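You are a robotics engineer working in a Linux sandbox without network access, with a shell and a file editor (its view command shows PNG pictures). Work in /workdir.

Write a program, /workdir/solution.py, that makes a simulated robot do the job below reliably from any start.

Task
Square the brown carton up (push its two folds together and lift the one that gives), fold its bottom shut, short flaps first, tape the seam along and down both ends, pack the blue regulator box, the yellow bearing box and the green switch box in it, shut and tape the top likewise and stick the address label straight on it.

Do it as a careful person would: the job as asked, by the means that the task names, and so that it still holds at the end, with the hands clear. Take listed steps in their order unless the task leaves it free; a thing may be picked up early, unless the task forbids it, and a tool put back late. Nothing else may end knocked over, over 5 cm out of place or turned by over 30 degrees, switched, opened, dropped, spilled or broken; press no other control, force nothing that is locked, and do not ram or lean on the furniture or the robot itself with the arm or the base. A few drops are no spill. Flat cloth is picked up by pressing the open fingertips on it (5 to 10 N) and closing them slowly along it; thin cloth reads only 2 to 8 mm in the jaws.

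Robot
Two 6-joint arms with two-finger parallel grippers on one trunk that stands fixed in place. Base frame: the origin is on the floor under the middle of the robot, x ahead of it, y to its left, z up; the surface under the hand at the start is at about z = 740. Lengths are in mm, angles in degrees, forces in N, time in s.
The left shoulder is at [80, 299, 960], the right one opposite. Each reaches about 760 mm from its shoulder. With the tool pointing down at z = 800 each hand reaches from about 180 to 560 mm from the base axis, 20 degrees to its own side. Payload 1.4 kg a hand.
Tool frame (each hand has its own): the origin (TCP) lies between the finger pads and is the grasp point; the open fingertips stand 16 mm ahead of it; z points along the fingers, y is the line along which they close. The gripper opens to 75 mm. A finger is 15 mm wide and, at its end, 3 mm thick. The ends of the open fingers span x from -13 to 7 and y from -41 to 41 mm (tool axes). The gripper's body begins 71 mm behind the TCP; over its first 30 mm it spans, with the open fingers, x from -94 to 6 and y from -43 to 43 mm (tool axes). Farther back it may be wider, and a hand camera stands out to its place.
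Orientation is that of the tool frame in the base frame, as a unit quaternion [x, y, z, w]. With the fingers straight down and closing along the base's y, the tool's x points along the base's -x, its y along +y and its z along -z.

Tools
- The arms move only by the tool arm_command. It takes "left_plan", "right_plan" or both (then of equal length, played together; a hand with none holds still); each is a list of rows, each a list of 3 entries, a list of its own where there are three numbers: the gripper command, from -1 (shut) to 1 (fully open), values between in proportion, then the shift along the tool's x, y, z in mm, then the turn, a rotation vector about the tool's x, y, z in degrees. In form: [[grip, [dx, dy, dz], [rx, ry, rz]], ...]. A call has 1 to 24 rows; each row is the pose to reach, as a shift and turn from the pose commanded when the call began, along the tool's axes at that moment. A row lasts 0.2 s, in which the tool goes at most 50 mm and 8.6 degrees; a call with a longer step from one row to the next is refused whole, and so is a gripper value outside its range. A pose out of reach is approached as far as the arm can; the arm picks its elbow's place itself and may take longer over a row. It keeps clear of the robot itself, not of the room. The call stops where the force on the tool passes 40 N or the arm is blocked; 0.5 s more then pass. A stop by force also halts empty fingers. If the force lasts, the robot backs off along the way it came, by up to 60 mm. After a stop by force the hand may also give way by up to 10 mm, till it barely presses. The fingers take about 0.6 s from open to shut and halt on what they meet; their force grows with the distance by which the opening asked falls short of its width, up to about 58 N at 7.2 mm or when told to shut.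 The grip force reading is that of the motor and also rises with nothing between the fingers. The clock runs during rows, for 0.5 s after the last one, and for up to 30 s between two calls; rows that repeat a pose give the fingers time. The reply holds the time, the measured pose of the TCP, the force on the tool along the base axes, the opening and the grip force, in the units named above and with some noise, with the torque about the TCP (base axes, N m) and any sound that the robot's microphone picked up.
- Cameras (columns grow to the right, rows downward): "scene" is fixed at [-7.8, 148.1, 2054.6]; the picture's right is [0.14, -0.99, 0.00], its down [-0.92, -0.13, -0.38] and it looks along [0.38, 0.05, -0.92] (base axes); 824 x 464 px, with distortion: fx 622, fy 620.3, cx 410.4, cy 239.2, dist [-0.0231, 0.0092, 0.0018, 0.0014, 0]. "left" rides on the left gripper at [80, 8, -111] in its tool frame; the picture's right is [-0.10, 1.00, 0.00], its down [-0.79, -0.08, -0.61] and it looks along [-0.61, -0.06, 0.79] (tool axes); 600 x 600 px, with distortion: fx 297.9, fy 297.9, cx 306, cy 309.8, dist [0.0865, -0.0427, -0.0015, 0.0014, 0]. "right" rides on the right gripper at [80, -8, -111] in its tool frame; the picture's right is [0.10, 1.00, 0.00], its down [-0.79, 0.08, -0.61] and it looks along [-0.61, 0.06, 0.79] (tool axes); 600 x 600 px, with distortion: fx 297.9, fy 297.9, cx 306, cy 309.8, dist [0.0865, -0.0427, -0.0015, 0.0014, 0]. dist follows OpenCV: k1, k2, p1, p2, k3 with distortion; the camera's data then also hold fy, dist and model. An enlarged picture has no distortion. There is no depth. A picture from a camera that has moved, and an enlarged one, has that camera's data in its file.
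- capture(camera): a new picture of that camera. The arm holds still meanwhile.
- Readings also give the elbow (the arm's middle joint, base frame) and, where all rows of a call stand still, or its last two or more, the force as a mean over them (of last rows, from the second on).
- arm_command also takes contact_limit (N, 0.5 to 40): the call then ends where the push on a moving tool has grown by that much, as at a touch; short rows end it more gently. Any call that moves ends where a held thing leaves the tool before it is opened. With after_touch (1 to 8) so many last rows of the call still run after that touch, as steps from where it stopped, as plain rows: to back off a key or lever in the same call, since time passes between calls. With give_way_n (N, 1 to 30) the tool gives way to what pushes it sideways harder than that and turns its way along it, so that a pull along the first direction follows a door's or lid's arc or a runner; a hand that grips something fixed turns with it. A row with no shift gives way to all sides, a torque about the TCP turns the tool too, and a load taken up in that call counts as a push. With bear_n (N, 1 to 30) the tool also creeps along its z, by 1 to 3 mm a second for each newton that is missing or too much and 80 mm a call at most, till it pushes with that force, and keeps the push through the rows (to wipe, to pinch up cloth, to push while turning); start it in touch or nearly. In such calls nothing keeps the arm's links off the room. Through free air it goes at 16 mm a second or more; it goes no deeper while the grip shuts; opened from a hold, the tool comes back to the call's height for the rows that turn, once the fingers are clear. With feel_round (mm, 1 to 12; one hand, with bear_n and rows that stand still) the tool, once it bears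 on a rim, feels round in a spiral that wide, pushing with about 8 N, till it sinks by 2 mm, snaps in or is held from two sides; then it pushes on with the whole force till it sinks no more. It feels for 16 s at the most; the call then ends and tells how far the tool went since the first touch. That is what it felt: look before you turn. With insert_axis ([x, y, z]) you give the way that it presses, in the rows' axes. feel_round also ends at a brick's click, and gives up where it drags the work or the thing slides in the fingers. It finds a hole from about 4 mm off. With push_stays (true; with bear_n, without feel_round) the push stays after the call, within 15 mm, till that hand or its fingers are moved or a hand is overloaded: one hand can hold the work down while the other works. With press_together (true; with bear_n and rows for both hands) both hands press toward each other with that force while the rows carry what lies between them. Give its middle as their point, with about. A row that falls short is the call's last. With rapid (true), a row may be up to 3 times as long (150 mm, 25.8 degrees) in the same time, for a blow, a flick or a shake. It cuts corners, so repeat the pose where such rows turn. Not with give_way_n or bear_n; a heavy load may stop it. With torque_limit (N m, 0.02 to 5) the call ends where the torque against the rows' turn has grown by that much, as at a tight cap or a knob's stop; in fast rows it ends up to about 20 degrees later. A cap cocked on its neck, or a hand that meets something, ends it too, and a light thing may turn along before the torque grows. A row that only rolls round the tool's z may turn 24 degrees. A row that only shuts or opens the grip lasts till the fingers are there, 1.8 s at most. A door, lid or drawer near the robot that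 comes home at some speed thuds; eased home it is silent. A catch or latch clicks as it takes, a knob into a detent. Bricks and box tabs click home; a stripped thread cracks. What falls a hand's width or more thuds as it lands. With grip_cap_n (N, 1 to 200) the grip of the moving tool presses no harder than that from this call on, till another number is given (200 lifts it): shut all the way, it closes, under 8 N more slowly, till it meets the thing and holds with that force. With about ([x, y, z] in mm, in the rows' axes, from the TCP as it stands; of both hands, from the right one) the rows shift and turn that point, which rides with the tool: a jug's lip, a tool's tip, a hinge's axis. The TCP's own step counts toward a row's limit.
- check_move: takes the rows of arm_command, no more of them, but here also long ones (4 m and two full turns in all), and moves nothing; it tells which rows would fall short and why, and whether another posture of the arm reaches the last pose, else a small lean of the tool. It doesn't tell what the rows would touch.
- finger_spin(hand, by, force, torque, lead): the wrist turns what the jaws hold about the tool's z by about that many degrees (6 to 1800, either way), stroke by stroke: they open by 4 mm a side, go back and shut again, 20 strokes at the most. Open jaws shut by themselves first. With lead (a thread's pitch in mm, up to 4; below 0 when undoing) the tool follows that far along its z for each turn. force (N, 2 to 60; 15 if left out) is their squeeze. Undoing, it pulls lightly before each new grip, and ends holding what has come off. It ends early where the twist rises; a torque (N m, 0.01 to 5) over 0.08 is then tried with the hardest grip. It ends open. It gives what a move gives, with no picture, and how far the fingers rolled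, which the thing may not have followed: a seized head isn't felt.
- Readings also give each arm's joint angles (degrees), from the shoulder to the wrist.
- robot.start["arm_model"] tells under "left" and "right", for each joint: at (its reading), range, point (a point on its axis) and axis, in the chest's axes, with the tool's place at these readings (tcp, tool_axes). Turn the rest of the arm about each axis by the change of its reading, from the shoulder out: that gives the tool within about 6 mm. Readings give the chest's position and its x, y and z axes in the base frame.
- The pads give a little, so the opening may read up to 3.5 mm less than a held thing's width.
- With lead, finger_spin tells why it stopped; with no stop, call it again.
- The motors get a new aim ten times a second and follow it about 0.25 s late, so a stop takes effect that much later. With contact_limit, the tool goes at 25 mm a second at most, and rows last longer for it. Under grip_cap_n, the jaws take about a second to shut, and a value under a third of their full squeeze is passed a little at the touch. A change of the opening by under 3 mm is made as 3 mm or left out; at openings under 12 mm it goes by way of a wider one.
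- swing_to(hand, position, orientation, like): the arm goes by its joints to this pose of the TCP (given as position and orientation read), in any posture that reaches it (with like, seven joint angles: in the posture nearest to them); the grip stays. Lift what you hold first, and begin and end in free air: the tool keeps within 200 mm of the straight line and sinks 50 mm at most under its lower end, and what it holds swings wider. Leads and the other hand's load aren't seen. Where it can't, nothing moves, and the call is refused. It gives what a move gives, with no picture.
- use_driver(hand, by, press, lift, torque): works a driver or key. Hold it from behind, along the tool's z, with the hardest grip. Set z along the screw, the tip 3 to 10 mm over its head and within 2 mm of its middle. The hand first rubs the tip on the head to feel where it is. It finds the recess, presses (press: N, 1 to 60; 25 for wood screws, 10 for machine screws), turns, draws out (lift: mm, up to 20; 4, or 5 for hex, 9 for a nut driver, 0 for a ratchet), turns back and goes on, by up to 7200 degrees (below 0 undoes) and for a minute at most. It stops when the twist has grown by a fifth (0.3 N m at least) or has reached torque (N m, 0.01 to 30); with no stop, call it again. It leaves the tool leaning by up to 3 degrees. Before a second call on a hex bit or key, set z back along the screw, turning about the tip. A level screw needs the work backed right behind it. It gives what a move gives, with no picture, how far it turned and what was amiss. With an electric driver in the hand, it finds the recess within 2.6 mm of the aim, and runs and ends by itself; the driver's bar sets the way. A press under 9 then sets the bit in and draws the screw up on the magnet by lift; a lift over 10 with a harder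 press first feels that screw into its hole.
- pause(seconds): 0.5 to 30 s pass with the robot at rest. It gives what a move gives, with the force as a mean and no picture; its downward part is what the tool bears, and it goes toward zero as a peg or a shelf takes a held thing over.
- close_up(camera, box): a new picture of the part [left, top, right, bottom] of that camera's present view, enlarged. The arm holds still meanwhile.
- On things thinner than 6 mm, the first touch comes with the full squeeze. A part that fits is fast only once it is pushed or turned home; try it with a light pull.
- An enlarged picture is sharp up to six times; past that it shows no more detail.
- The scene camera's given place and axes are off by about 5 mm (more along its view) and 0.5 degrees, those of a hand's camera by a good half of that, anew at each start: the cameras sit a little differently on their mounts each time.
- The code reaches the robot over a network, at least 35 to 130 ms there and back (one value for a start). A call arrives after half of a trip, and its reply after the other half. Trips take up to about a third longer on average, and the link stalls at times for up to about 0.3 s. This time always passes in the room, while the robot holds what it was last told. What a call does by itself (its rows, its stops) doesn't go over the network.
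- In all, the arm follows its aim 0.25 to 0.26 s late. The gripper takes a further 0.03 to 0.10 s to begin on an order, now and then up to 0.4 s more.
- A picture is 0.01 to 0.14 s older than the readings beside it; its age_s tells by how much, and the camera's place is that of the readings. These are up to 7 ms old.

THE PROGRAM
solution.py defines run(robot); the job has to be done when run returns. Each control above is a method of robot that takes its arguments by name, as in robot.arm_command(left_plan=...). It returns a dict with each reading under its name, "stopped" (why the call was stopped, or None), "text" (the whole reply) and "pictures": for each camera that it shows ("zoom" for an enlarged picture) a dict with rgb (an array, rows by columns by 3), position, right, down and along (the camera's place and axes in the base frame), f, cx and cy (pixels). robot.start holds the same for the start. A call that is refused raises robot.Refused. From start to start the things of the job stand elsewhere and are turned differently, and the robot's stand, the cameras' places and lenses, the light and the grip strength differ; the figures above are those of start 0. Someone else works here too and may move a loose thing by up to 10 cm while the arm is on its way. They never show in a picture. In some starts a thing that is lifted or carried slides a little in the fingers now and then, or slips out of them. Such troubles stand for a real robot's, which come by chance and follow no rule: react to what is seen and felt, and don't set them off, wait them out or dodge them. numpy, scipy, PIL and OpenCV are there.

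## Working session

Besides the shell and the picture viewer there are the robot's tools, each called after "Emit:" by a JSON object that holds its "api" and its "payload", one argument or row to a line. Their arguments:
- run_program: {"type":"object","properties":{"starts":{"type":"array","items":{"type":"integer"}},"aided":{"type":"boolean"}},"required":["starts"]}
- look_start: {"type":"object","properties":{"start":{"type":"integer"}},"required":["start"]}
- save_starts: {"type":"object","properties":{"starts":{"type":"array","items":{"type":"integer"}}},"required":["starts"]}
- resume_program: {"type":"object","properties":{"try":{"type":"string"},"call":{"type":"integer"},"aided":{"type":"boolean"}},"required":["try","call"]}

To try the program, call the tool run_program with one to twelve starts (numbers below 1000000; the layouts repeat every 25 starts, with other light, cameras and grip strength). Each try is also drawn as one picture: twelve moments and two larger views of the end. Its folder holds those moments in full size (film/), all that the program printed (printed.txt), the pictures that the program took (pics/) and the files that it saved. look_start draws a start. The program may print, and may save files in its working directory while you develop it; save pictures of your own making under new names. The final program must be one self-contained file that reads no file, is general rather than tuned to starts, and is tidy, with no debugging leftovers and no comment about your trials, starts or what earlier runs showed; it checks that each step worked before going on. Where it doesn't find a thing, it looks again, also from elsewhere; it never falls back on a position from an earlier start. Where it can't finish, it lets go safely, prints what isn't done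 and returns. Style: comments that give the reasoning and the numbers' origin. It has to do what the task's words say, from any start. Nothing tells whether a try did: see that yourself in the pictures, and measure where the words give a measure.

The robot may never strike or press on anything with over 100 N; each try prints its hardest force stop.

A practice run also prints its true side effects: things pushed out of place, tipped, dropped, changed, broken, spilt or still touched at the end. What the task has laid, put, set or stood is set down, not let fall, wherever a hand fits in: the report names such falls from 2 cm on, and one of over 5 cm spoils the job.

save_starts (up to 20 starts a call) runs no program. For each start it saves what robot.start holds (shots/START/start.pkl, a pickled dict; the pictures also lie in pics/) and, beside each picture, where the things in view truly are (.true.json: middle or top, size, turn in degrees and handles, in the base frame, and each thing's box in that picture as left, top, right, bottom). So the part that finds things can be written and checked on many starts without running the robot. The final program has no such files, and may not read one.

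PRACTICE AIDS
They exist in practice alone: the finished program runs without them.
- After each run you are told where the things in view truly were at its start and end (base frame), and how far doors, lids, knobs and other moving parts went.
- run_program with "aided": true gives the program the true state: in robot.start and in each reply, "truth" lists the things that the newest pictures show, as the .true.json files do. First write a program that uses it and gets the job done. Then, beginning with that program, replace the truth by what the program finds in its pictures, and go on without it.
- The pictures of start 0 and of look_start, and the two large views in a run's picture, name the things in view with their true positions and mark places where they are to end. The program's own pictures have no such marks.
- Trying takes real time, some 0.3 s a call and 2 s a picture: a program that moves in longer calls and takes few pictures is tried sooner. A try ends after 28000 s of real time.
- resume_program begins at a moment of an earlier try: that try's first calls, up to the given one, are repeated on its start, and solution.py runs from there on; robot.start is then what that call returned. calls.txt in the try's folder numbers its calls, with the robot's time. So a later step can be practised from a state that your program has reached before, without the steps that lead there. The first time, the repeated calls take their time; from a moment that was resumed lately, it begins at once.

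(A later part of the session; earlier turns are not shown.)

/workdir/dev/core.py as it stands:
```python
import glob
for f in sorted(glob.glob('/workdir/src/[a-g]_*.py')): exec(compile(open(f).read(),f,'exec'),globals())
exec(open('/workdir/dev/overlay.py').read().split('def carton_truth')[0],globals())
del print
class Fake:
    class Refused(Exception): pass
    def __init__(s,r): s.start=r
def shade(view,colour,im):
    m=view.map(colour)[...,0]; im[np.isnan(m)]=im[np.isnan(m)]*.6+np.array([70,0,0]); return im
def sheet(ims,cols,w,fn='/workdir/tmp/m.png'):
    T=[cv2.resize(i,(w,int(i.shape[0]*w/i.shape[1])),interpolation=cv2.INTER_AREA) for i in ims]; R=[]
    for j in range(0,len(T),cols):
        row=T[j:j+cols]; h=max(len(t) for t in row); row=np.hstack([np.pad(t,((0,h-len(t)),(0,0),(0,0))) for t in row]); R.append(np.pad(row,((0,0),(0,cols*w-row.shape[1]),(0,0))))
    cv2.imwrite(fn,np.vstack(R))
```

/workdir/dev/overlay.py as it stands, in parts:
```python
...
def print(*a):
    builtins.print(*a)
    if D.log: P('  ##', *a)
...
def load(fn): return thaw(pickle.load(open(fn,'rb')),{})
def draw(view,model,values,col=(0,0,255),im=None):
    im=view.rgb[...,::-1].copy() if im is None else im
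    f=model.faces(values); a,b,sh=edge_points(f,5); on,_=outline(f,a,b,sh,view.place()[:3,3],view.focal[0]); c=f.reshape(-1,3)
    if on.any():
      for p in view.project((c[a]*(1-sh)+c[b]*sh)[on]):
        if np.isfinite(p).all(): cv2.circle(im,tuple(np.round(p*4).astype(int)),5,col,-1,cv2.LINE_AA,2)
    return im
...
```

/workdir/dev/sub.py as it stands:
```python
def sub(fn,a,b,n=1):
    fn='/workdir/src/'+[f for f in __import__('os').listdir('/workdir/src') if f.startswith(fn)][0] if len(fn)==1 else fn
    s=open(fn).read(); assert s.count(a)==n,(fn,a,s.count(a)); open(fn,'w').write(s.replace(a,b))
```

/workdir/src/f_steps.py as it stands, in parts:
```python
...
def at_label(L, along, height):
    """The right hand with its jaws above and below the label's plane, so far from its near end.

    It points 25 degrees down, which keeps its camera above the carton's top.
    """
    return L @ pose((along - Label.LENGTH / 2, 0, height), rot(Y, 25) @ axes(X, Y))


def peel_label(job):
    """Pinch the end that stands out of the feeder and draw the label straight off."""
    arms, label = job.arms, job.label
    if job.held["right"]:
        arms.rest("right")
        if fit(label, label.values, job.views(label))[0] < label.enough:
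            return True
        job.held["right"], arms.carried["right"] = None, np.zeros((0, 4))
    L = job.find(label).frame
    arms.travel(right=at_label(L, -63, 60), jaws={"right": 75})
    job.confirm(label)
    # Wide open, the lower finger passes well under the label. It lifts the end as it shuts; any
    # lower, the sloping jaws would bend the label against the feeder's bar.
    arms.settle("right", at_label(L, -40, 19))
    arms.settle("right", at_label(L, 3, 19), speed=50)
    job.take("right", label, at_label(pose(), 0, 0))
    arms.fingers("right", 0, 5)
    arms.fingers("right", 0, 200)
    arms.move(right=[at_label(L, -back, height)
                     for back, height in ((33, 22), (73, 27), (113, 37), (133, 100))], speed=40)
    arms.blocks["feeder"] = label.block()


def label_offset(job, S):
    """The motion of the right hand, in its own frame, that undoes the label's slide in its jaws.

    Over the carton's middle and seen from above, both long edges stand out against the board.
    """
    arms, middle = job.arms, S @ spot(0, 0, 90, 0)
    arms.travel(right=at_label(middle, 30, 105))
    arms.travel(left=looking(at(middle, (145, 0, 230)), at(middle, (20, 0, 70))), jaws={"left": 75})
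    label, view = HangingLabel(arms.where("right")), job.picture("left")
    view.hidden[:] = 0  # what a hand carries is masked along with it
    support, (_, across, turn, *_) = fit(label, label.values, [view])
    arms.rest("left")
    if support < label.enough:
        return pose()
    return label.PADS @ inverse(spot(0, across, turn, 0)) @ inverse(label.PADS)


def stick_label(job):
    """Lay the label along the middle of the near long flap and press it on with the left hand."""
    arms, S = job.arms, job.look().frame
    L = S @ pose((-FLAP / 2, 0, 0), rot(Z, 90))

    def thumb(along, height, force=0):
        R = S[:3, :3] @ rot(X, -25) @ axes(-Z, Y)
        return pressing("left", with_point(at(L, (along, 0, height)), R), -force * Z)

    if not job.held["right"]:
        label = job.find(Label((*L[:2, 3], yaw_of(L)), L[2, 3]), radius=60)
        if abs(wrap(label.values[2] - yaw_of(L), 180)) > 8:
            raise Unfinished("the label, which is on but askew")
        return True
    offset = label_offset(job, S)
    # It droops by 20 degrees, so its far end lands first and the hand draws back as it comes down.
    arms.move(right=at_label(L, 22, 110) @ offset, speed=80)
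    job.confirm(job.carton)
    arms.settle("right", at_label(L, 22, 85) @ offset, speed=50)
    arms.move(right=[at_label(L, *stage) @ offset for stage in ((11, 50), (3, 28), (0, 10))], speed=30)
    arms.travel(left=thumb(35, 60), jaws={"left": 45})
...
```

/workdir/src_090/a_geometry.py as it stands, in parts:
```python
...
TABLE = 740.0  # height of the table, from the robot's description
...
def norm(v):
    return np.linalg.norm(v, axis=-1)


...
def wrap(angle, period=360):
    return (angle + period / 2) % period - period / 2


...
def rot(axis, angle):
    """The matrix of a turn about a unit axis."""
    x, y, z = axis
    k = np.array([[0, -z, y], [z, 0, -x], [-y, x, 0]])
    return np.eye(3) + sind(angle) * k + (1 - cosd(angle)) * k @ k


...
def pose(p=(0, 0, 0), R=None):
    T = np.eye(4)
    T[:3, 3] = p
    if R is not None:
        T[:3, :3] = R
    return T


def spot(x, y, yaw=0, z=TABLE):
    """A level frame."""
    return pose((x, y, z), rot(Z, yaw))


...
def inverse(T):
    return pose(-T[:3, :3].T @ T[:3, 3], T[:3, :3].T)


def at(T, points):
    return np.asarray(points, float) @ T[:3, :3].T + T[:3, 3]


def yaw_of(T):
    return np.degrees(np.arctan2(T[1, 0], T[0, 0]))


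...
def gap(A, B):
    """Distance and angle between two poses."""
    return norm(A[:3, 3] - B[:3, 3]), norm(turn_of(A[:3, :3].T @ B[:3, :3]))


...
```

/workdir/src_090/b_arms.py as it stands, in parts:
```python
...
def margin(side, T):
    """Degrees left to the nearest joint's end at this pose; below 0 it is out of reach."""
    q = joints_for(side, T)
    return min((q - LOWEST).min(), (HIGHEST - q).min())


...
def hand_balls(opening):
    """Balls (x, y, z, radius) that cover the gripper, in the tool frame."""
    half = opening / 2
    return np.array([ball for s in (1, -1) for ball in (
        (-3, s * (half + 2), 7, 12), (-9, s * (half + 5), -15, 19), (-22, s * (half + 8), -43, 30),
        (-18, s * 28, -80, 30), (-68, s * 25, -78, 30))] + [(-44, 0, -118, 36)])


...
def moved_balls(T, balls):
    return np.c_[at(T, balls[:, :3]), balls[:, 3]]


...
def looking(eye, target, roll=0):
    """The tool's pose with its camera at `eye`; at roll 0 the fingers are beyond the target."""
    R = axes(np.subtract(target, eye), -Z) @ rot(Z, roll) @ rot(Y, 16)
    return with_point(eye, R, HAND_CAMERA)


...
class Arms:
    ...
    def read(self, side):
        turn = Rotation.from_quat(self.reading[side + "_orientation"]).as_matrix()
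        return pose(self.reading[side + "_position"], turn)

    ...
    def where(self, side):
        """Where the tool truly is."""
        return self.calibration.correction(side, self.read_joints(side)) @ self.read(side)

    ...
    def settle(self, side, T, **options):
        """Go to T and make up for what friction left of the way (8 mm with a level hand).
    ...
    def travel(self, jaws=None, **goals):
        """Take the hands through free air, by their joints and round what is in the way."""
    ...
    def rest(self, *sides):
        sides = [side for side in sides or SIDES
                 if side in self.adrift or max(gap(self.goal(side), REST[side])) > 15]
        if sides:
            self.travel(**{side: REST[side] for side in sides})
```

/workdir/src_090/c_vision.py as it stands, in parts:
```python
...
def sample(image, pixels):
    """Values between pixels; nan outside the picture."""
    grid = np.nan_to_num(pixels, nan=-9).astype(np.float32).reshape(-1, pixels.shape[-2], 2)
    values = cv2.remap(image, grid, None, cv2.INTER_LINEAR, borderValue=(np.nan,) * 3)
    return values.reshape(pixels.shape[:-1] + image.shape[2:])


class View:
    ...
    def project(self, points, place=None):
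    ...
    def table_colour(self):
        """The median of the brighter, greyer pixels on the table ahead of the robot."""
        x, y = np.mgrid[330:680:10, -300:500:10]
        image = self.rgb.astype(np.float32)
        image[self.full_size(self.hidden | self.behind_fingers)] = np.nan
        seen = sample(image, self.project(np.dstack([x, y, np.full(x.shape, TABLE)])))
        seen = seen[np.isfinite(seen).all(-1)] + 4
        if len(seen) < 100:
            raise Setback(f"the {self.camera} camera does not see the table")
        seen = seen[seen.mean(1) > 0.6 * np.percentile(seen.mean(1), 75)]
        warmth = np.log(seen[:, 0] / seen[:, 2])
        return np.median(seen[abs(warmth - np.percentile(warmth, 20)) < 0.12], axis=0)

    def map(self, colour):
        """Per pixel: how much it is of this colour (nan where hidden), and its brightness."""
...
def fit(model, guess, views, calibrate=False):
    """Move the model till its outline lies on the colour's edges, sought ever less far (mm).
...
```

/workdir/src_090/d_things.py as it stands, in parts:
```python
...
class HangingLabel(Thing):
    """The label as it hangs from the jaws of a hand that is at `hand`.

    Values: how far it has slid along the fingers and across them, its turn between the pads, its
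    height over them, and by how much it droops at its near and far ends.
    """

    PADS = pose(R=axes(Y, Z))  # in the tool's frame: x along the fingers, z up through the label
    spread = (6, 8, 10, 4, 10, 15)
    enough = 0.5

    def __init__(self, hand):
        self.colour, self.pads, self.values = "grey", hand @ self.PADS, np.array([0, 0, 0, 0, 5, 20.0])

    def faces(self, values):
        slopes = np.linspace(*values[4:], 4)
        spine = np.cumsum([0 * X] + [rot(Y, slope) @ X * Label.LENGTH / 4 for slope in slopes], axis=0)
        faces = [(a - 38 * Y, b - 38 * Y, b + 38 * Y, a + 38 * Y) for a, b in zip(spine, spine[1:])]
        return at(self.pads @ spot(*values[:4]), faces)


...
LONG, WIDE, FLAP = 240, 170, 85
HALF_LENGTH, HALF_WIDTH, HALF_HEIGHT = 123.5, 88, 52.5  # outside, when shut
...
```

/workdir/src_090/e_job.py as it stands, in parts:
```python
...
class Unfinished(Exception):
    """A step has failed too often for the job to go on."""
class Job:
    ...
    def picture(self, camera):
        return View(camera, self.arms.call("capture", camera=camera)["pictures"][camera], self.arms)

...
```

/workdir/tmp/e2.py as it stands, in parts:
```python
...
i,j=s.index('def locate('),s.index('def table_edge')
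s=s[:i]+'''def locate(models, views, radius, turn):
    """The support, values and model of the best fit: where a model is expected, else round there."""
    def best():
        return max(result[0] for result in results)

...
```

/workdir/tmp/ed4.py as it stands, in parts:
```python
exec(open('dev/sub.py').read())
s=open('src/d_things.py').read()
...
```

View /workdir/tmp/m.png

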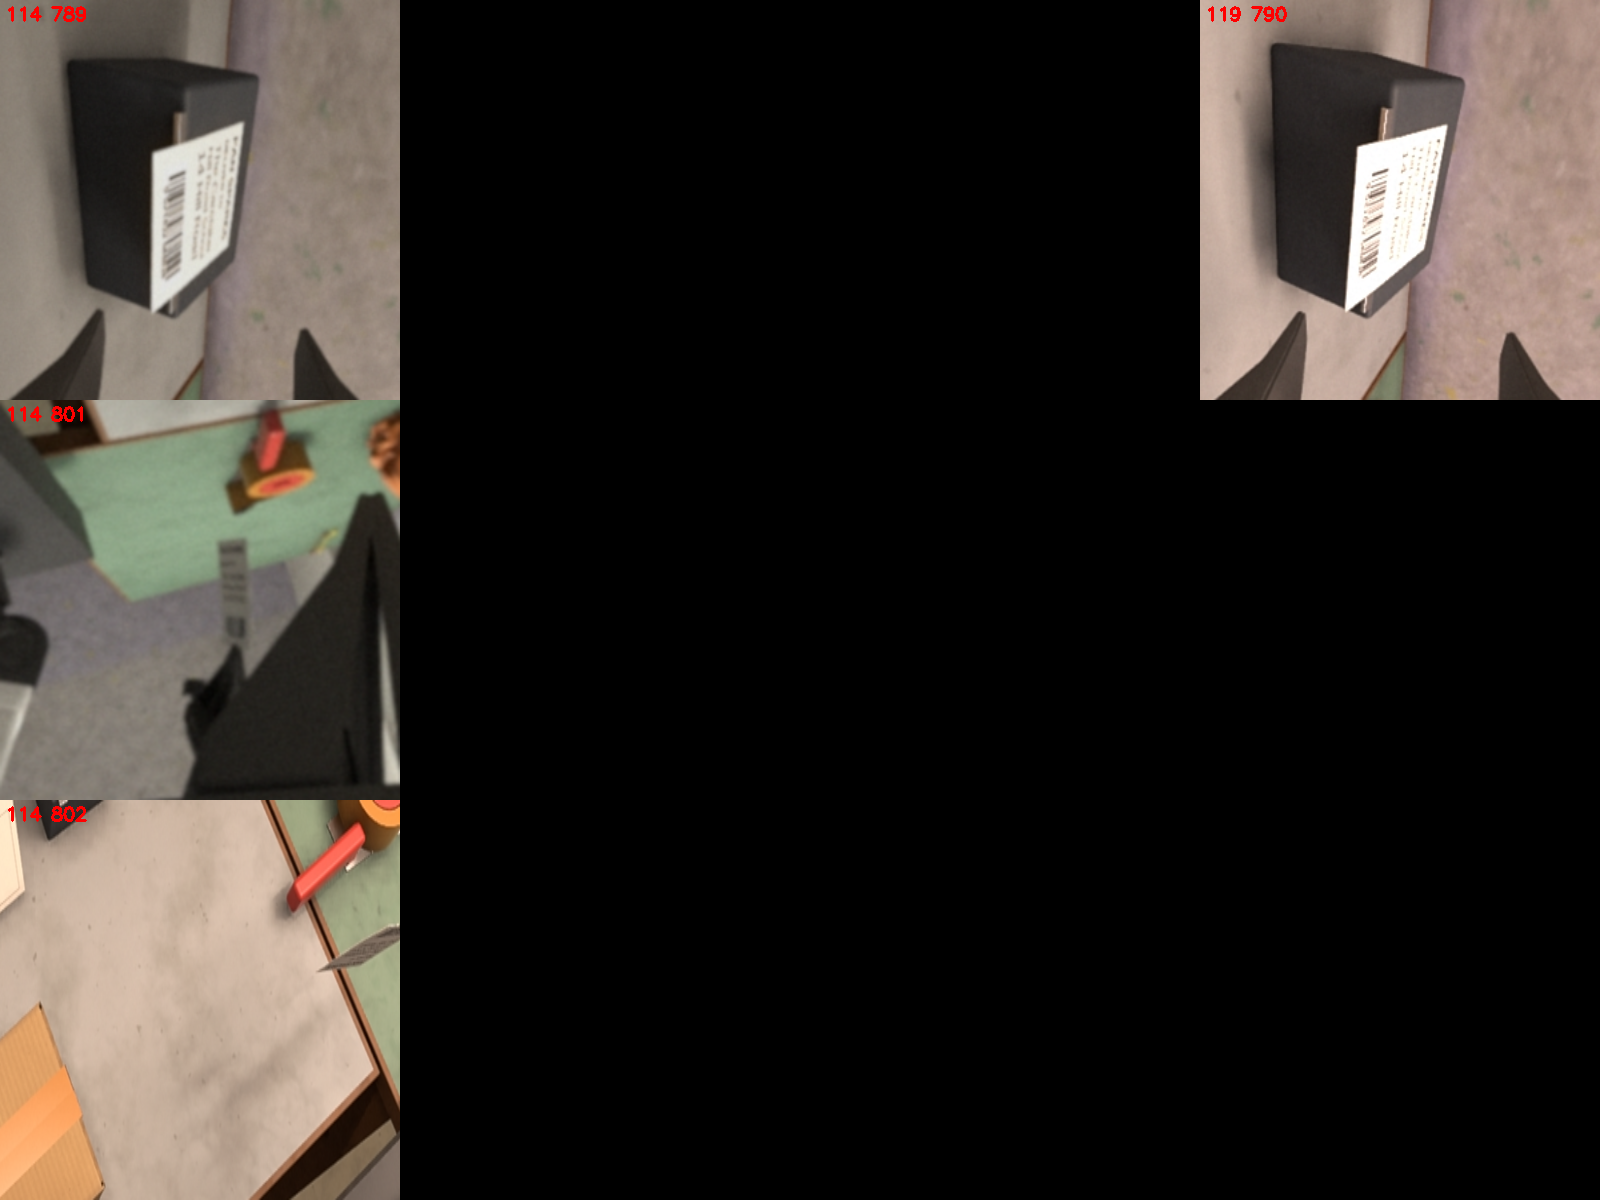

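```bash
cd /workdir; for s in 114 119 113; do echo == $s; ls runs/090_start$s/pics/*.png | sed 's/.*\///' | sort -n | awk -F_ '$1>770 && $1<870' | tr '\n' ' '; echo; done; sed -n 799,822p runs/090_start114/calls.txt | tr '\n' ';'; echo; sed -n 799,822p runs/090_start119/calls.txt | tr '\n' ';'; sed -n 1,335p src/b_arms.py | sed -n '/def travel/,/def rest/p'; python3 - <<'E'
import cv2,numpy as np,glob
ims=[]
for s,n in ((114,808),(113,854),(115,828),(119,809)):
    d=f'runs/090_start{s}/pics/'
    fs=sorted(glob.glob(d+'*.png'),key=lambda f:int(f.split('/')[-1].split('_')[0])); fs=[f for f in fs if int(f.split('/')[-1].split('_')[0])<n]
    for f,crop in ((fs[-1],(230,410,140,320)),(fs[-2],None)):
        im=cv2.imread(f)
        im=im[crop[0]:crop[1],crop[2]:crop[3]] if crop else im[:im.shape[0]//2,im.shape[1]//2:]
        im=cv2.resize(im,(400,400),interpolation=cv2.INTER_CUBIC); cv2.putText(im,f'{s} '+f.split('/')[-1],(5,20),0,.6,(0,0,255),2); ims.append(im)
cv2.imwrite('tmp/m.png',np.vstack([np.hstack(ims[i::2]) for i in range(2)]))
E
```

```text
== 114
771_right.png 779_zoom.png 780_left.png 781_right.png 782_zoom.png 783_left.png 784_right.png 787_zoom.png 788_left.png 789_right.png 800_zoom.png 801_left.png 802_zoom.png 803_left.png 808_left.png 811_zoom.png 812_left.png 826_zoom.png 827_left.png 828_right.png 829_zoom.png 830_left.png 831_right.png 833_zoom.png 834_left.png 835_right.png 837_zoom.png 838_left.png 839_right.png 841_zoom.png 842_left.png 843_right.png 844_zoom.png 847_zoom.png 848_right.png 860_zoom.png 861_right.png 
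== 119
778_zoom.png 779_left.png 780_right.png 781_zoom.png 782_left.png 783_right.png 788_zoom.png 789_left.png 790_right.png 802_zoom.png 803_left.png 804_zoom.png 805_left.png 809_left.png 812_zoom.png 813_left.png 828_zoom.png 829_left.png 830_right.png 831_zoom.png 832_left.png 833_right.png 834_zoom.png 837_zoom.png 838_right.png 850_zoom.png 853_zoom.png 854_right.png 866_zoom.png 867_left.png 868_right.png 
== 113
776_zoom.png 777_right.png 779_zoom.png 780_right.png 808_zoom.png 809_left.png 810_right.png 813_zoom.png 814_left.png 815_right.png 823_zoom.png 824_left.png 825_right.png 826_zoom.png 827_left.png 828_right.png 832_zoom.png 833_left.png 834_right.png 847_zoom.png 848_left.png 849_zoom.png 850_left.png 854_left.png 857_zoom.png 858_left.png 
799 1432.3 s arm_command;800 1432.5 s close_up;801 1432.6 s capture;802 1437.7 s arm_command;
799 1403.4 s arm_command;800 1404.8 s arm_command;801 1408.7 s arm_command;802 1410.7 s arm_command;803 1412.4 s arm_command;804 1413.6 s arm_command;805 1418.3 s arm_command;806 1418.3 s close_up;807 1418.4 s capture;808 1418.5 s capture;809 1419.6 s arm_command;810 1420.5 s swing_to;    def travel(self, jaws=None, **goals):
        """Take the hands through free air, by their joints and round what is in the way."""
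        self.jaws.update(jaws or {})
        ways = {}
        for side, T in goals.items():
            mate = other(side)
            there = joints_for(mate, goals[mate]) if mate in goals else self.true_joints(mate)
            ways[side] = [tool_at(side, q) for q in self.route(side, T, self.balls(mate, there))]
        self.move(speed=230, turn=42, **ways)
        for side in self.adrift & set(goals):
            # swing_to is the one absolute command, so it makes the aim known again.
            aim = self.aim[side]
            self.call("swing_to", hand=side, position=aim[:3, 3].tolist(),
                      orientation=Rotation.from_matrix(aim[:3, :3]).as_quat().tolist(),
                      like=list(self.reading[side + "_joint angles"]))
            self.adrift.remove(side)

    def rest(self, *sides):
```

View /workdir/tmp/m.png

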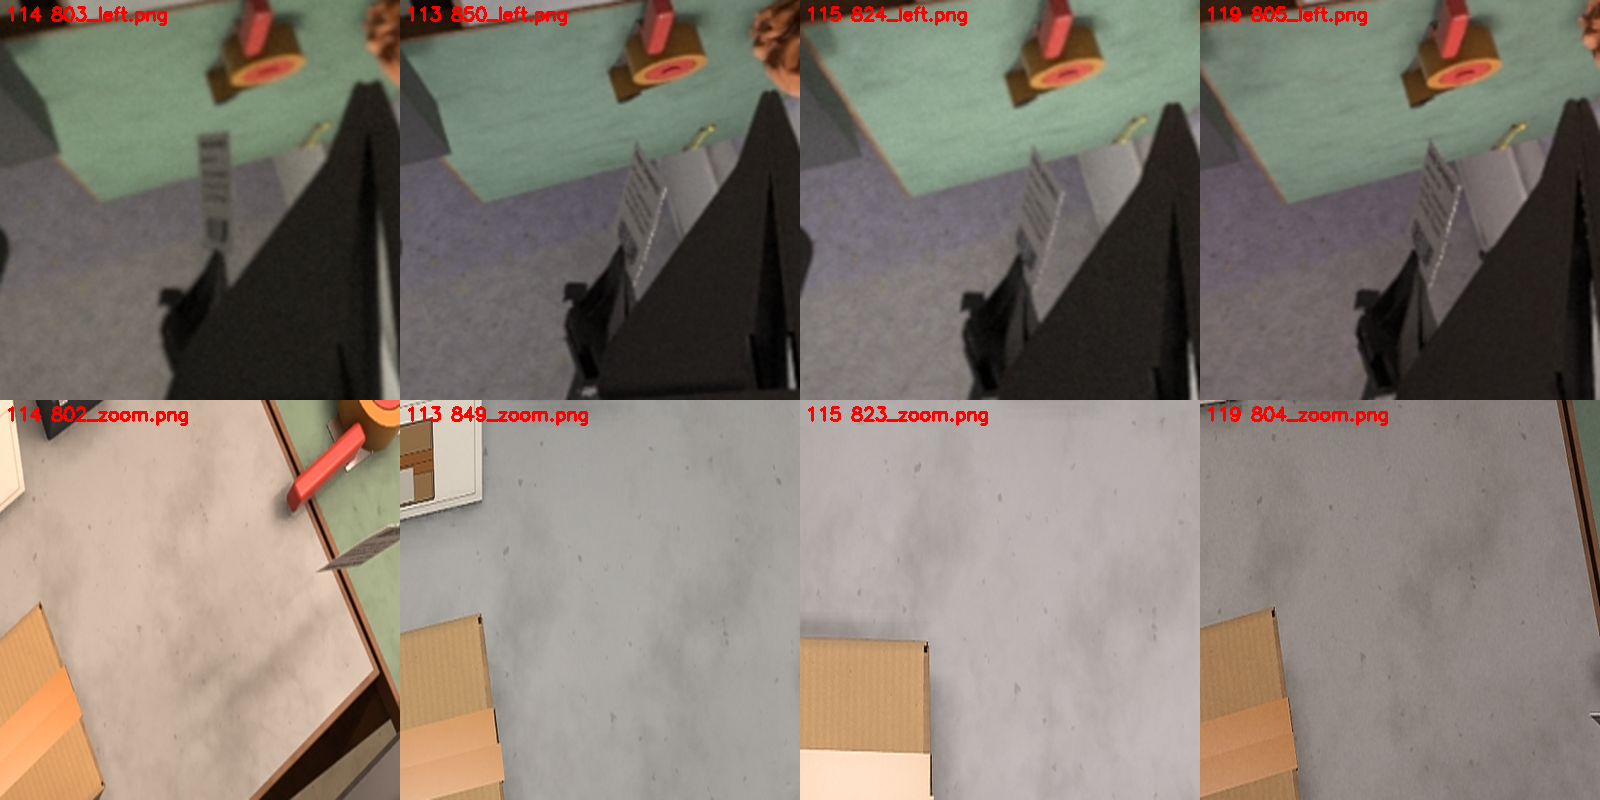

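```bash
cd /workdir; sed -n 164,176p src/f_steps.py; sed -n '/^def hand_balls/,/^def /p;/^def margin/,/^def /p;/^def leaned/,/^def /p' src/[ab]_*.py; sed -n '/def route/,/def travel/p;/def settle/,/def /p;/def command/,/def /p' src/b_arms.py; cat tmp/t5.py; cat > tmp/l1.py <<'E'
exec(open('/workdir/dev/core.py').read())
S=spot(405,230,0,TABLE+105); L=S@pose((-FLAP/2,0,0),rot(Z,90)); PADS=HangingLabel.PADS
half=np.array([HALF_WIDTH,HALF_LENGTH,HALF_HEIGHT]); C=S@pose((0,0,-HALF_HEIGHT))
for t in range(-50,51,10):
    off=PADS@inverse(spot(0,0,t,0))@inverse(PADS); out=[]
    for st in ((22,110),(11,50),(0,10),(-30,16),(-55,40)):
        T=at_label(L,*st)@off; B=moved_balls(T,hand_balls(0)); p=at(inverse(C),B[:,:3]); d=norm(np.maximum(abs(p)-half,0))-B[:,3]; far=norm(B[:,:3]-T[:3,3])>40
        out.append(f"m{margin('right',T):4.0f} c{d[far].min():4.0f} z{(B[:,2]-B[:,3]).min()-TABLE:4.0f}")
    print(t,' | '.join(out), round(margin('right',at_label(S@spot(0,0,90,0),30,105)@off)))
E
python3 tmp/l1.py
```

```text
def put_away(job, side):
    """Set down what a hand still holds after a setback. The label would stick, so it stays."""
    thing, grasp = job.held[side] or (None, None)
    if isinstance(thing, Gun):
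        put_gun(job, GUN_PARK)
    elif isinstance(thing, Box):
        put_box_down(job)


# ---------------------------------------------------------------------------- squaring the carton up

SHUT = both(lambda side: 0)

def margin(side, T):
    """Degrees left to the nearest joint's end at this pose; below 0 it is out of reach."""
    q = joints_for(side, T)
    return min((q - LOWEST).min(), (HIGHEST - q).min())


def with_point(place, R, point=FINGERTIP):
def leaned(side, T, point=FINGERTIP):
    """T tipped outward about a point of the tool, as little as it takes to come within reach."""
    outward = unit((T[:3, 3] - arm_base(side)) * (1, 1, 0))
    for lean in range(0, 61, 3):
        tipped = with_point(at(T, point), rot(np.cross(outward, Z), lean) @ T[:3, :3], point)
        if margin(side, tipped) > 5:
            return tipped
    return T


def hand_balls(opening):
def hand_balls(opening):
    """Balls (x, y, z, radius) that cover the gripper, in the tool frame."""
    half = opening / 2
    return np.array([ball for s in (1, -1) for ball in (
        (-3, s * (half + 2), 7, 12), (-9, s * (half + 5), -15, 19), (-22, s * (half + 8), -43, 30),
        (-18, s * 28, -80, 30), (-68, s * 25, -78, 30))] + [(-44, 0, -118, 36)])


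CAMERA_BALLS = np.array([(80, 0, -125, 22), (50, 0, -135, 13), (20, 0, -140, 15)])


def moved_balls(T, balls):
    def command(self, side, T):
        """What the robot has to be told for a true pose; cut back to the joints' ranges."""
        q = joints_for(side, T)
        q[2] = max(q[2], ELBOW_CROOK)
        q -= self.calibration.offsets(side, q)
        # Shoulder and wrist make up for the elbow, so that the tool merely falls short.
        q += max(LOWEST[2] - q[2], 0) * np.array([0, -0.5, 1, -0.5, 0, 0])
        return tool_at(side, np.clip(q, LOWEST, HIGHEST))

    def balls(self, side, q):
    def settle(self, side, T, **options):
        """Go to T and make up for what friction left of the way (8 mm with a level hand).

        Once they move again the joints slip a little farther than told, so three quarters will do.
        """
        self.move(**{side: T}, **options)
        short = T[:3, 3] - self.where(side)[:3, 3]
        if norm(short) > 25:
            raise Setback(f"something is in the {side} hand's way")
        if norm(short) > 2:
            self.move(**{side: pose(0.75 * short) @ T}, **options)

    def route(self, side, T, others):
    def route(self, side, T, others):
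        """Joint angles on a short way to T that keeps 20 mm clear, or comes nearest to that."""
        def detours(end):
            return [], [raised(end, 70)], [pose((-30, 60 * SIGN[side], 130)) @ end]

        start = self.goal(side)
        blocks = list(self.blocks.values())
        least, best = np.inf, None
        for vias in itertools.product(detours(start), ([], [REST[side]]), detours(T)):
            stops = [start, *(leaned(side, V) for V in sum(vias, [])), T]
            stops = np.clip([joints_for(side, stop) for stop in stops], LOWEST, HIGHEST)
            way = [q for a, b in zip(stops, stops[1:])
                   for q in np.linspace(a, b, int(np.abs(b - a).max() / 4) + 2)[1:]]
            cost = 30 * len(way)
            for q in way:
                if cost < least:
                    cost += max(20 - clearance(self.balls(side, q), blocks, others), 0) ** 2
            if cost < least:
                least, best = cost, way
        return best

    def travel(self, jaws=None, **goals):
exec(open('/workdir/dev/core.py').read())
ims=[]
for s in (3,21,14):
    d=load(glob.glob(f'/workdir/runs/086_start{s}/hang*.pkl')[0]); m=HangingLabel(d['pads']@inverse(HangingLabel.PADS))
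    v=d['views'][0]; v.hidden[:]=0; v.maps={}
    for t0 in (-8,8,0):
        g=m.values.copy(); g[2]=t0; sup,val=fit(m,g,[v]); print(s,t0,round(sup,2),val)
    ims.append(draw(v,m,val)[:400,100:500])
    w=v.map('warmth'); f=m.faces(val); px=v.project(face_points(f,(0.3,0.7))); print(np.round(sample(w,px)[:,0],2).tolist())
    a=v.map('grey')[...,0]
    im=np.clip(np.nan_to_num(a,nan=0)*255,0,255).astype(np.uint8); im=np.dstack([im]*3); im[np.isnan(a)]=(255,0,0); ims.append(im[:400,100:500])
sheet(ims,6,300)
-50 m -49 c  57 z 162 | m -46 c  -3 z 102 | m -45 c -30 z  62 | m -41 c -30 z  68 | m -38 c -13 z  92 -59
-40 m -34 c  64 z 169 | m -31 c   4 z 109 | m -29 c -30 z  69 | m -27 c -30 z  75 | m -25 c  -2 z  99 -45
-30 m -20 c  72 z 177 | m -16 c  12 z 117 | m  -3 c -28 z  77 | m  12 c -21 z  83 | m  18 c  13 z 107 -30
-20 m  22 c  78 z 183 | m  28 c  18 z 123 | m  28 c -22 z  83 | m  26 c  -7 z  89 | m  25 c  21 z 113 -18
-10 m  38 c  85 z 190 | m  37 c  25 z 130 | m  36 c -15 z  90 | m  34 c  -5 z  96 | m  33 c  26 z 120 22
0 m  48 c  88 z 193 | m  47 c  29 z 133 | m  46 c  -9 z  93 | m  44 c  -2 z  99 | m  42 c  30 z 123 41
10 m  47 c  89 z 194 | m  48 c  30 z 134 | m  48 c  -8 z  94 | m  50 c  -0 z 100 | m  51 c  32 z 124 49
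20 m  45 c  89 z 194 | m  45 c  30 z 134 | m  45 c  -7 z  94 | m  47 c   1 z 100 | m  48 c  34 z 124 46
30 m  43 c  88 z 193 | m  43 c  28 z 133 | m  42 c  -7 z  93 | m  40 c   1 z  99 | m  42 c  34 z 123 44
40 m  41 c  85 z 190 | m  42 c  25 z 130 | m  36 c -11 z  90 | m  34 c   0 z  96 | m  36 c  33 z 120 43
50 m  41 c  82 z 187 | m  41 c  22 z 127 | m  32 c -16 z  87 | m  29 c  -2 z  93 | m  30 c  31 z 117 42
```

```bash
cd /workdir; cat > tmp/l2.py <<'E'
exec(open('/workdir/dev/core.py').read())
import json,time
ims=[]
d=load(glob.glob(f'/workdir/runs/086_start21/hang*.pkl')[0]); m=HangingLabel(d['pads']@inverse(HangingLabel.PADS)); v=d['views'][0]
for s,n in ((114,808),(113,854),(122,884),(121,859)):
    f=f'/workdir/runs/090_start{s}/pics/{n}_left'; j=json.load(open(f+'.json'))
    v.rgb=cv2.imread(f+'.png')[...,::-1].copy(); v.focal=np.array([j['f'],j['fy']]); v.centre=np.array([j['cx'],j['cy']]); v.lens=j['dist']; v.hidden[:]=0; v.maps={}
    f0=sorted(glob.glob(f'/workdir/runs/090_start{s}/pics/00[3-9]_left.png'))[0]; j=json.load(open(f0[:-4]+'.json')); w=object.__new__(View); w.focal,w.centre,w.lens=v.focal,v.centre,v.lens
    pl=pose(j['position'],np.column_stack([j[k] for k in('right','down','along')])); x,y=np.mgrid[330:680:10,-300:500:10]
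    seen=sample(cv2.imread(f0)[...,::-1].astype(np.float32),w.project(np.dstack([x,y,np.full(x.shape,TABLE)]),pl)); seen=seen[np.isfinite(seen).all(-1)]+4
    seen=seen[seen.mean(1)>.6*np.percentile(seen.mean(1),75)]; wm=np.log(seen[:,0]/seen[:,2]); v.calibration.grey['left']=np.median(seen[abs(wm-np.percentile(wm,9))<.12],0)
    R=[]; t=time.time()
    for t0 in range(-45,46,15):
        g=m.values.copy(); g[2]=t0; R.append(fit(m,g,[v])); print(s,t0,round(R[-1][0],2),R[-1][1])
    sup,val=max(R,key=lambda r:r[0]); print(time.time()-t)
    ims.append(draw(v,m,val)[:400,100:500])
    a=v.map('grey')[...,0]
    im=np.clip(np.nan_to_num(a,nan=0)*255,0,255).astype(np.uint8); im=np.dstack([im]*3); im[np.isnan(a)]=(255,0,0); ims.append(im[:400,100:500])
sheet(ims,4,400)
E
python3 tmp/l2.py
```

```text
114 -45 0.08 [ -0.3  -0.7 -49.4   0.1   3.8  19.5]
114 -30 0.04 [ -1.4  -3.8 -34.2   0.3   3.9  19.9]
114 -15 0.02 [  0.2   1.9 -13.3  -0.1   5.3  20. ]
114 0 0.04 [-0.6 -0.6  0.8 -0.   5.6 22. ]
114 15 0.3 [ 8.2 -2.6 34.   0.8  0.4  7.8]
114 30 0.32 [ 8.2 -3.2 34.4  0.8  0.2  7.3]
114 45 0.08 [ 5.5 -2.7 45.8  0.4  2.6 13.5]
0.18546628952026367
113 -45 0.14 [  1.3   2.8 -42.4   0.3   3.1  15.6]
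113 -30 0.12 [  0.5  -4.1 -32.5   0.1   3.8  18.2]
113 -15 0.42 [ -0.5 -11.9  -6.4  -0.1   5.6  19.9]
113 0 0.42 [ -0.3 -12.2  -6.1  -0.1   5.8  20.2]
113 15 0.04 [-0.7  0.4 14.4 -0.1  5.7 22.1]
113 30 0.06 [-1.8  1.9 38.9  0.1  4.5 21.7]
113 45 0.04 [-0.4  0.2 45.3  0.   5.  21.1]
0.1753559112548828
122 -45 0.08 [  0.8  -3.7 -46.    0.    4.3  18.7]
122 -30 0.08 [  2.3  -2.8 -25.3   0.5   1.6  10.3]
122 -15 0.42 [  3.4 -15.3  -6.8   0.3   2.   10.4]
122 0 0.42 [  3.6 -15.6  -6.4   0.3   2.2  10.7]
122 15 0.02 [ 1.1  0.4 16.1  0.1  4.  17. ]
122 30 0.0 [ 0.  0. 30.  0.  5. 20.]
122 45 0.02 [-0.6  0.9 48.8  0.   5.  20. ]
0.17040157318115234
121 -45 0.1 [  1.4   1.5 -44.    0.1   4.3  19.6]
121 -30 0.1 [  0.2  -2.3 -34.2   0.1   4.1  19.9]
121 -15 0.42 [ -1.6 -12.5  -4.7  -0.3   6.7  23.4]
121 0 0.42 [ -1.4 -12.8  -4.4  -0.2   7.   23.8]
121 15 0.42 [ -1.2 -13.2  -4.   -0.2   7.2  24.1]
121 30 0.1 [-0.9 -7.5 21.5 -0.4  7.4 28. ]
121 45 0.04 [-2.9  4.9 47.   0.5  4.7 20. ]
0.18132781982421875
```

View /workdir/tmp/m.png

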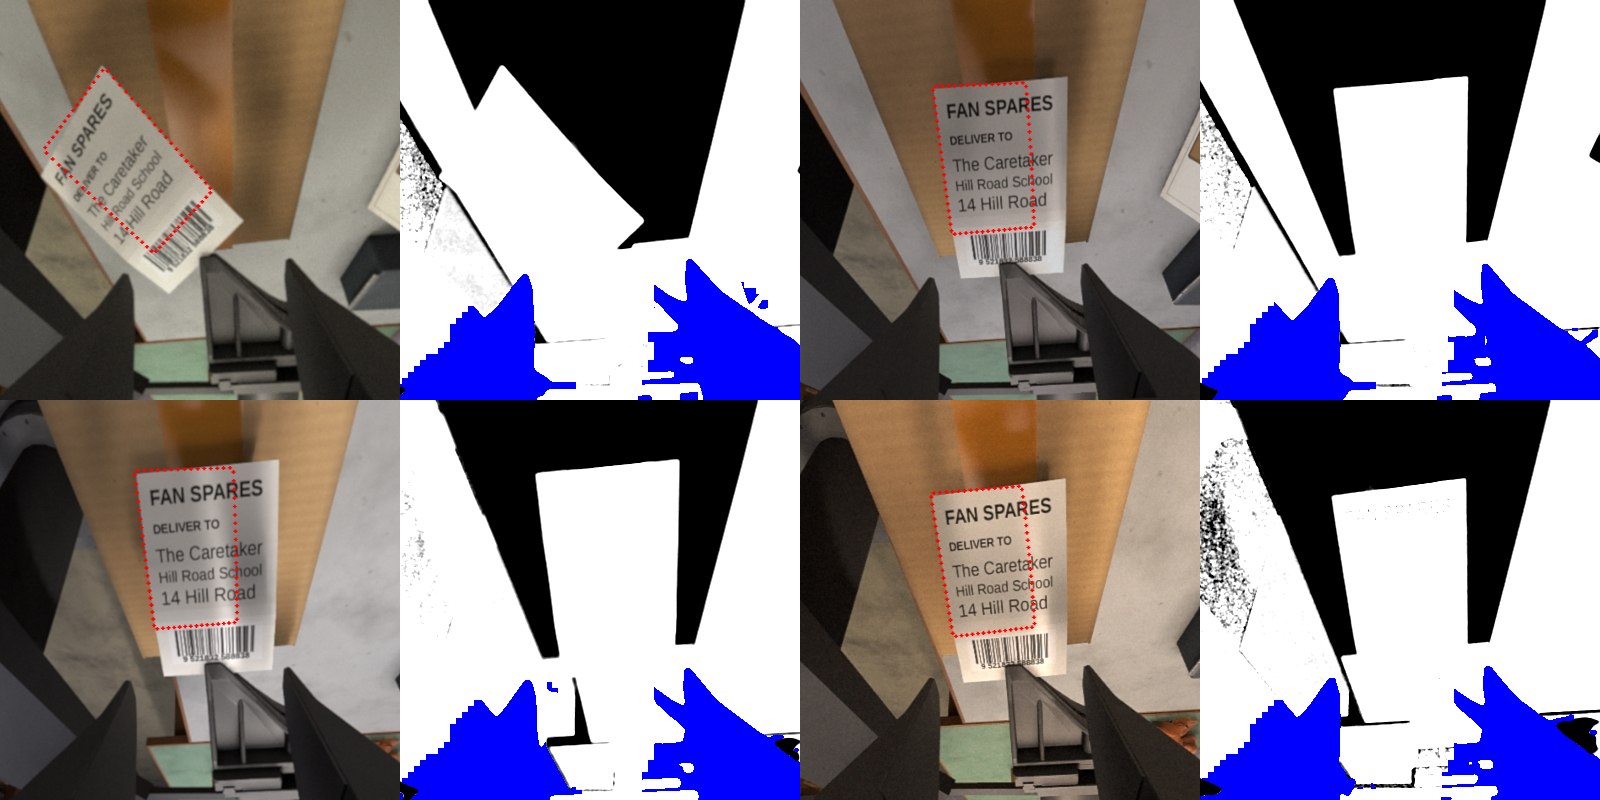

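```bash
cd /workdir; python3 - <<'E'
s=open('tmp/l2.py').read()
s=s.replace("for s,n in","middle=spot(405,230,0,TABLE+105)@spot(0,0,90,0); m=HangingLabel(at_label(middle,30,105)); cam=looking(at(middle,(145,0,230)),at(middle,(20,0,70)))@inverse(v.tool)@v.given; v.place=lambda values=None:cam\nfor s,n in",1)
open('tmp/l2.py','w').write(s)
E
python3 tmp/l2.py
```

```text
114 -45 0.0 [  0.   0. -45.   0.   5.  20.]
114 -30 0.0 [  0.   0. -30.   0.   5.  20.]
114 -15 0.0 [  0.   0. -15.   0.   5.  20.]
114 0 0.0 [ 0.  0.  0.  0.  5. 20.]
114 15 0.27 [ 6.2  6.4 33.5  0.3  1.4  7.8]
114 30 0.38 [11.   1.6 40.3 -0.7  3.6 12.9]
114 45 0.34 [ 9.8  0.3 40.2 -0.1  2.8  9.9]
0.17475199699401855
113 -45 0.08 [  2.1   5.7 -36.7  -0.1   5.4  21. ]
113 -30 0.06 [ -0.6   2.6 -32.4  -0.1   5.8  22.9]
113 -15 0.56 [ 0.5 -0.2 -1.7 -1.3 10.1 19.8]
113 0 0.56 [ 0.5 -0.4 -1.5 -1.3 10.1 19.9]
113 15 0.56 [ 0.6 -0.6 -1.3 -1.2 10.  20.1]
113 30 0.08 [-2.1  1.8 34.   0.4  3.2 22. ]
113 45 0.1 [-0.5 -1.5 42.7 -0.1  6.3 27.7]
0.1584470272064209
122 -45 0.0 [  0.   0. -45.   0.   5.  20.]
122 -30 0.14 [  2.8   4.1 -23.   -0.2   5.   16.6]
122 -15 0.58 [ 4.5 -4.5 -1.6  0.3  3.6 16.8]
122 0 0.58 [ 4.5 -4.7 -1.4  0.3  3.6 16.9]
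122 15 0.58 [ 4.5 -4.9 -1.3  0.3  3.6 16.8]
122 30 0.1 [ 2.8 -9.6 25.9 -0.5  5.2 19.8]
122 45 0.04 [ 0.4  4.9 49.5 -0.1  3.9 17.7]
0.15767669677734375
121 -45 0.08 [ -0.3   5.7 -34.4  -0.1   6.7  25.8]
121 -30 0.06 [ -0.5   3.7 -32.6  -0.1   5.9  23.5]
121 -15 0.54 [-1.4 -1.7 -0.1 -0.7  8.5 20.4]
121 0 0.54 [-1.5 -2.   0.1 -0.7  8.6 20.4]
121 15 0.54 [-1.4 -2.2  0.3 -0.7  8.5 20.5]
121 30 0.1 [-0.6 -0.5 29.2 -0.   5.9 21.7]
121 45 0.08 [-4.  -0.2 54.1  1.2  3.4 18.9]
0.17065763473510742
```

View /workdir/tmp/m.png

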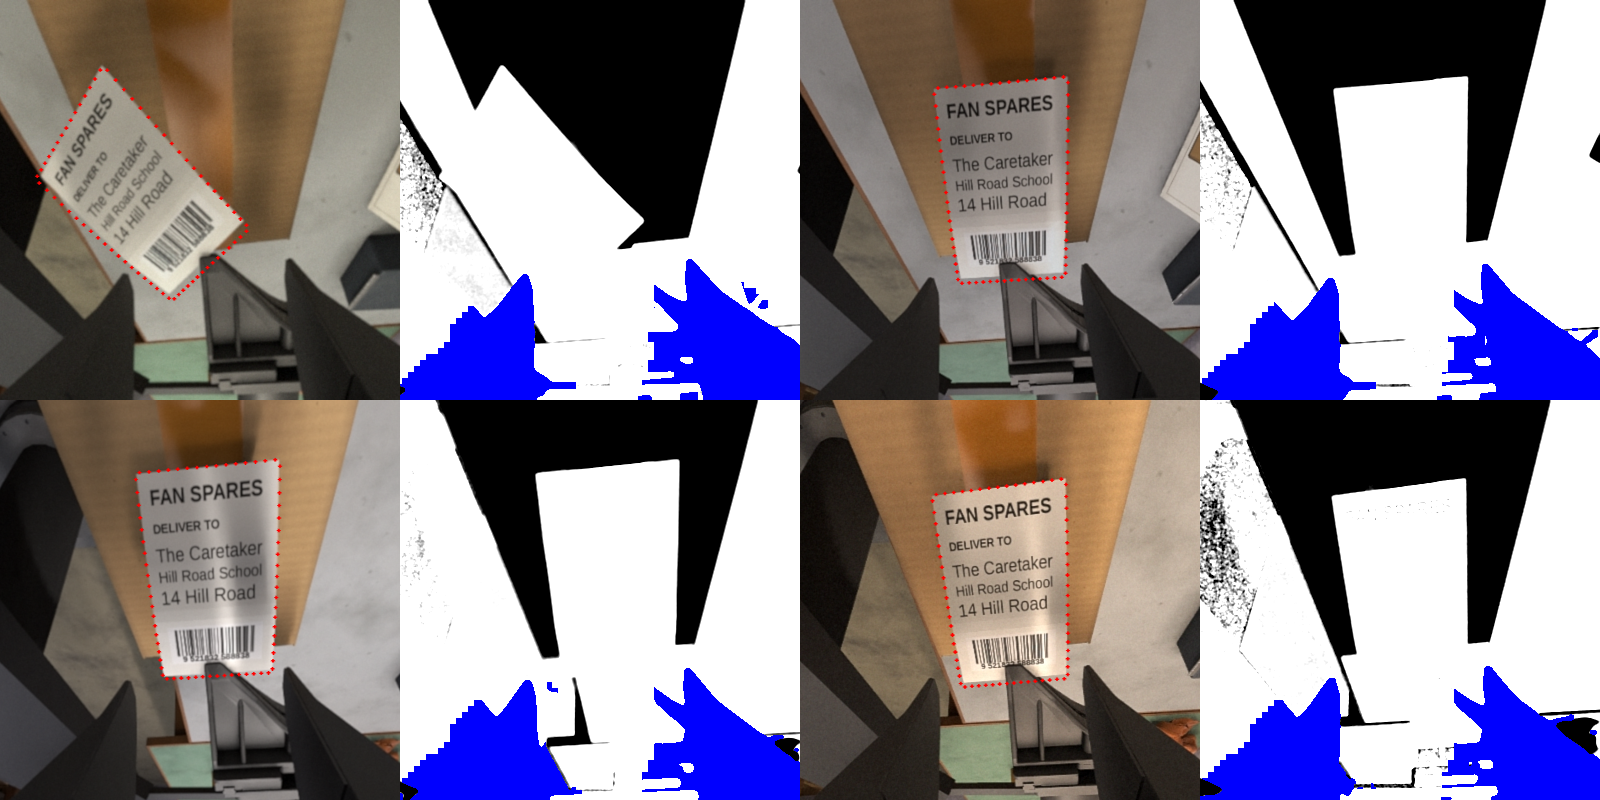

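```bash
cd /workdir; cat dev/sub.py; python3 - <<'E'
exec(open('dev/sub.py').read())
sub('c','''        """The median of the brighter, greyer pixels on the table ahead of the robot."""
''','''        """The median of the brighter, greyer pixels on the table ahead of the robot.

        The flat carton and the instruction sheet, both warmer, can cover five sixths of them,
        and the blue box, which is colder, a thirtieth. So the bare table is sought between these.
        """
''')
sub('c','np.percentile(warmth, 20)','np.percentile(warmth, 9)')
sub('d','''    spread = (6, 8, 10, 4, 10, 15)
    enough = 0.5
''','''    spread = (6, 8, 10, 4, 10, 15)
    enough = 0.25  # one long edge
''')
s=open('src/f_steps.py').read()
a=s.index('    Over the carton\'s middle and seen from above'); b=s.index('def stick_label')
s=s[:a]+'''    Over the carton's middle and seen from above, both long edges stand out against the board. A
    label that hangs far askew shows only one, so it is brought round and measured again.
    """
    arms, middle, offset = job.arms, S @ spot(0, 0, 90, 0), pose()
    for _ in range(2):
        arms.travel(right=at_label(middle, 30, 105) @ offset)
        arms.travel(left=looking(at(middle, (145, 0, 230)), at(middle, (20, 0, 70))), jaws={"left": 75})
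        label, view = HangingLabel(arms.where("right")), job.picture("left")
        view.hidden[:] = 0  # what a hand carries is masked along with it
        fits = [fit(label, label.values + (0, 0, turn, 0, 0, 0), [view]) for turn in range(-45, 46, 15)]
        support, (_, across, turn, *_) = max(fits, key=lambda result: result[0])
        arms.rest("left")
        if support >= label.enough:
            # The wrist reaches round the near side by 50 degrees, but round the far side only by 22.
            offset = label.PADS @ inverse(spot(0, across, max(turn, -22), 0)) @ inverse(label.PADS)
        if turn < 10:
            break
    return offset


'''+s[b:]
open('src/f_steps.py','w').write(s)
sub('f','''        if abs(wrap(label.values[2] - yaw_of(L), 180)) > 8:
''','''        if gap(label.frame, L)[0] > FLAP / 2:
            raise Unfinished("the label, which is not on the flap where it was laid")
        if abs(wrap(label.values[2] - yaw_of(L), 180)) > 8:
''')
sub('f','arms.settle("right", at_label(L, 3, 19), speed=50)','arms.settle("right", at_label(L, 7, 19), speed=50)')
E
cat > tmp/l3.py <<'E'
exec(open('/workdir/dev/core.py').read())
import json
PADS=HangingLabel.PADS
for s in range(25):
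    j=json.load(open(glob.glob(f'/workdir/shots/{s}/pics/*scene*.true.json')[0])); j=j if isinstance(j,list) else j.get('things',j)
    t=[t for t in j if t['name']=='address label']
    if not t: continue
    t=t[0]; L=spot(*t['centre'][:2],(t['yaw']+90+90)%180-90,815)
    print(s,t['centre'],round(yaw_of(L)),[round(min(margin('right',at_label(L,*st)@PADS@spot(0,0,k,0)@inverse(PADS)) for st in ((-63,60),(7,19),(-133,100)))) for k in (-35,-28,0,15)])
E
python3 tmp/l3.py; sed -n '/^def gap/,/^def /p' src/a_geometry.py
```

```text
def sub(fn,a,b,n=1):
    fn='/workdir/src/'+[f for f in __import__('os').listdir('/workdir/src') if f.startswith(fn)][0] if len(fn)==1 else fn
    s=open(fn).read(); assert s.count(a)==n,(fn,a,s.count(a)); open(fn,'w').write(s.replace(a,b))
0 [690.0, -60.0, 815.0] 0 [-28, -13, 12, 17]
1 [685.0, -66.0, 815.0] 4 [-13, -2, 16, 20]
2 [740.0, -10.0, 815.0] 0 [-28, -13, 11, 16]
3 [640.0, -60.0, 815.0] 0 [-43, -24, 9, 15]
4 [640.0, -60.0, 815.0] 0 [-43, -24, 9, 15]
5 [640.0, -60.0, 815.0] 0 [-43, -24, 9, 15]
6 [673.0, -89.0, 815.0] -7 [-53, -33, 5, 12]
7 [740.0, -10.0, 815.0] 0 [-28, -13, 11, 16]
8 [740.0, -60.0, 815.0] 0 [-17, -5, 14, 18]
9 [640.0, -60.0, 815.0] 0 [-43, -24, 9, 15]
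10 [690.0, -10.0, 815.0] 0 [-40, -22, 8, 14]
11 [737.0, -72.0, 815.0] 25 [29, 30, 34, 36]
12 [725.0, -22.0, 815.0] -2 [-36, -19, 9, 14]
13 [725.0, -47.0, 815.0] -8 [-53, -34, 4, 11]
14 [686.0, -78.0, 815.0] -4 [-40, -22, 9, 15]
15 [726.0, -35.0, 815.0] -1 [-29, -14, 11, 16]
16 [740.0, -10.0, 815.0] 0 [-28, -13, 11, 16]
17 [754.0, -70.0, 815.0] 11 [13, 17, 25, 28]
18 [403.0, -506.0, 815.0] -29 [-6, -8, -6, 3]
19 [740.0, 0.0, 815.0] -15 [-58, -61, -9, 2]
20 [646.0, -55.0, 815.0] -8 [-52, -52, -2, 8]
21 [690.0, 40.0, 815.0] 0 [-51, -32, 5, 11]
22 [765.0, -57.0, 815.0] -3 [-23, -10, 12, 16]
23 [752.0, -72.0, 815.0] 20 [25, 27, 31, 33]
24 [781.0, -52.0, 815.0] 0 [-20, -8, 15, 19]
def gap(A, B):
    """Distance and angle between two poses."""
    return norm(A[:3, 3] - B[:3, 3]), norm(turn_of(A[:3, :3].T @ B[:3, :3]))


DOWN = axes(-Z, -X)  # fingers straight down, closing along the base's y
```

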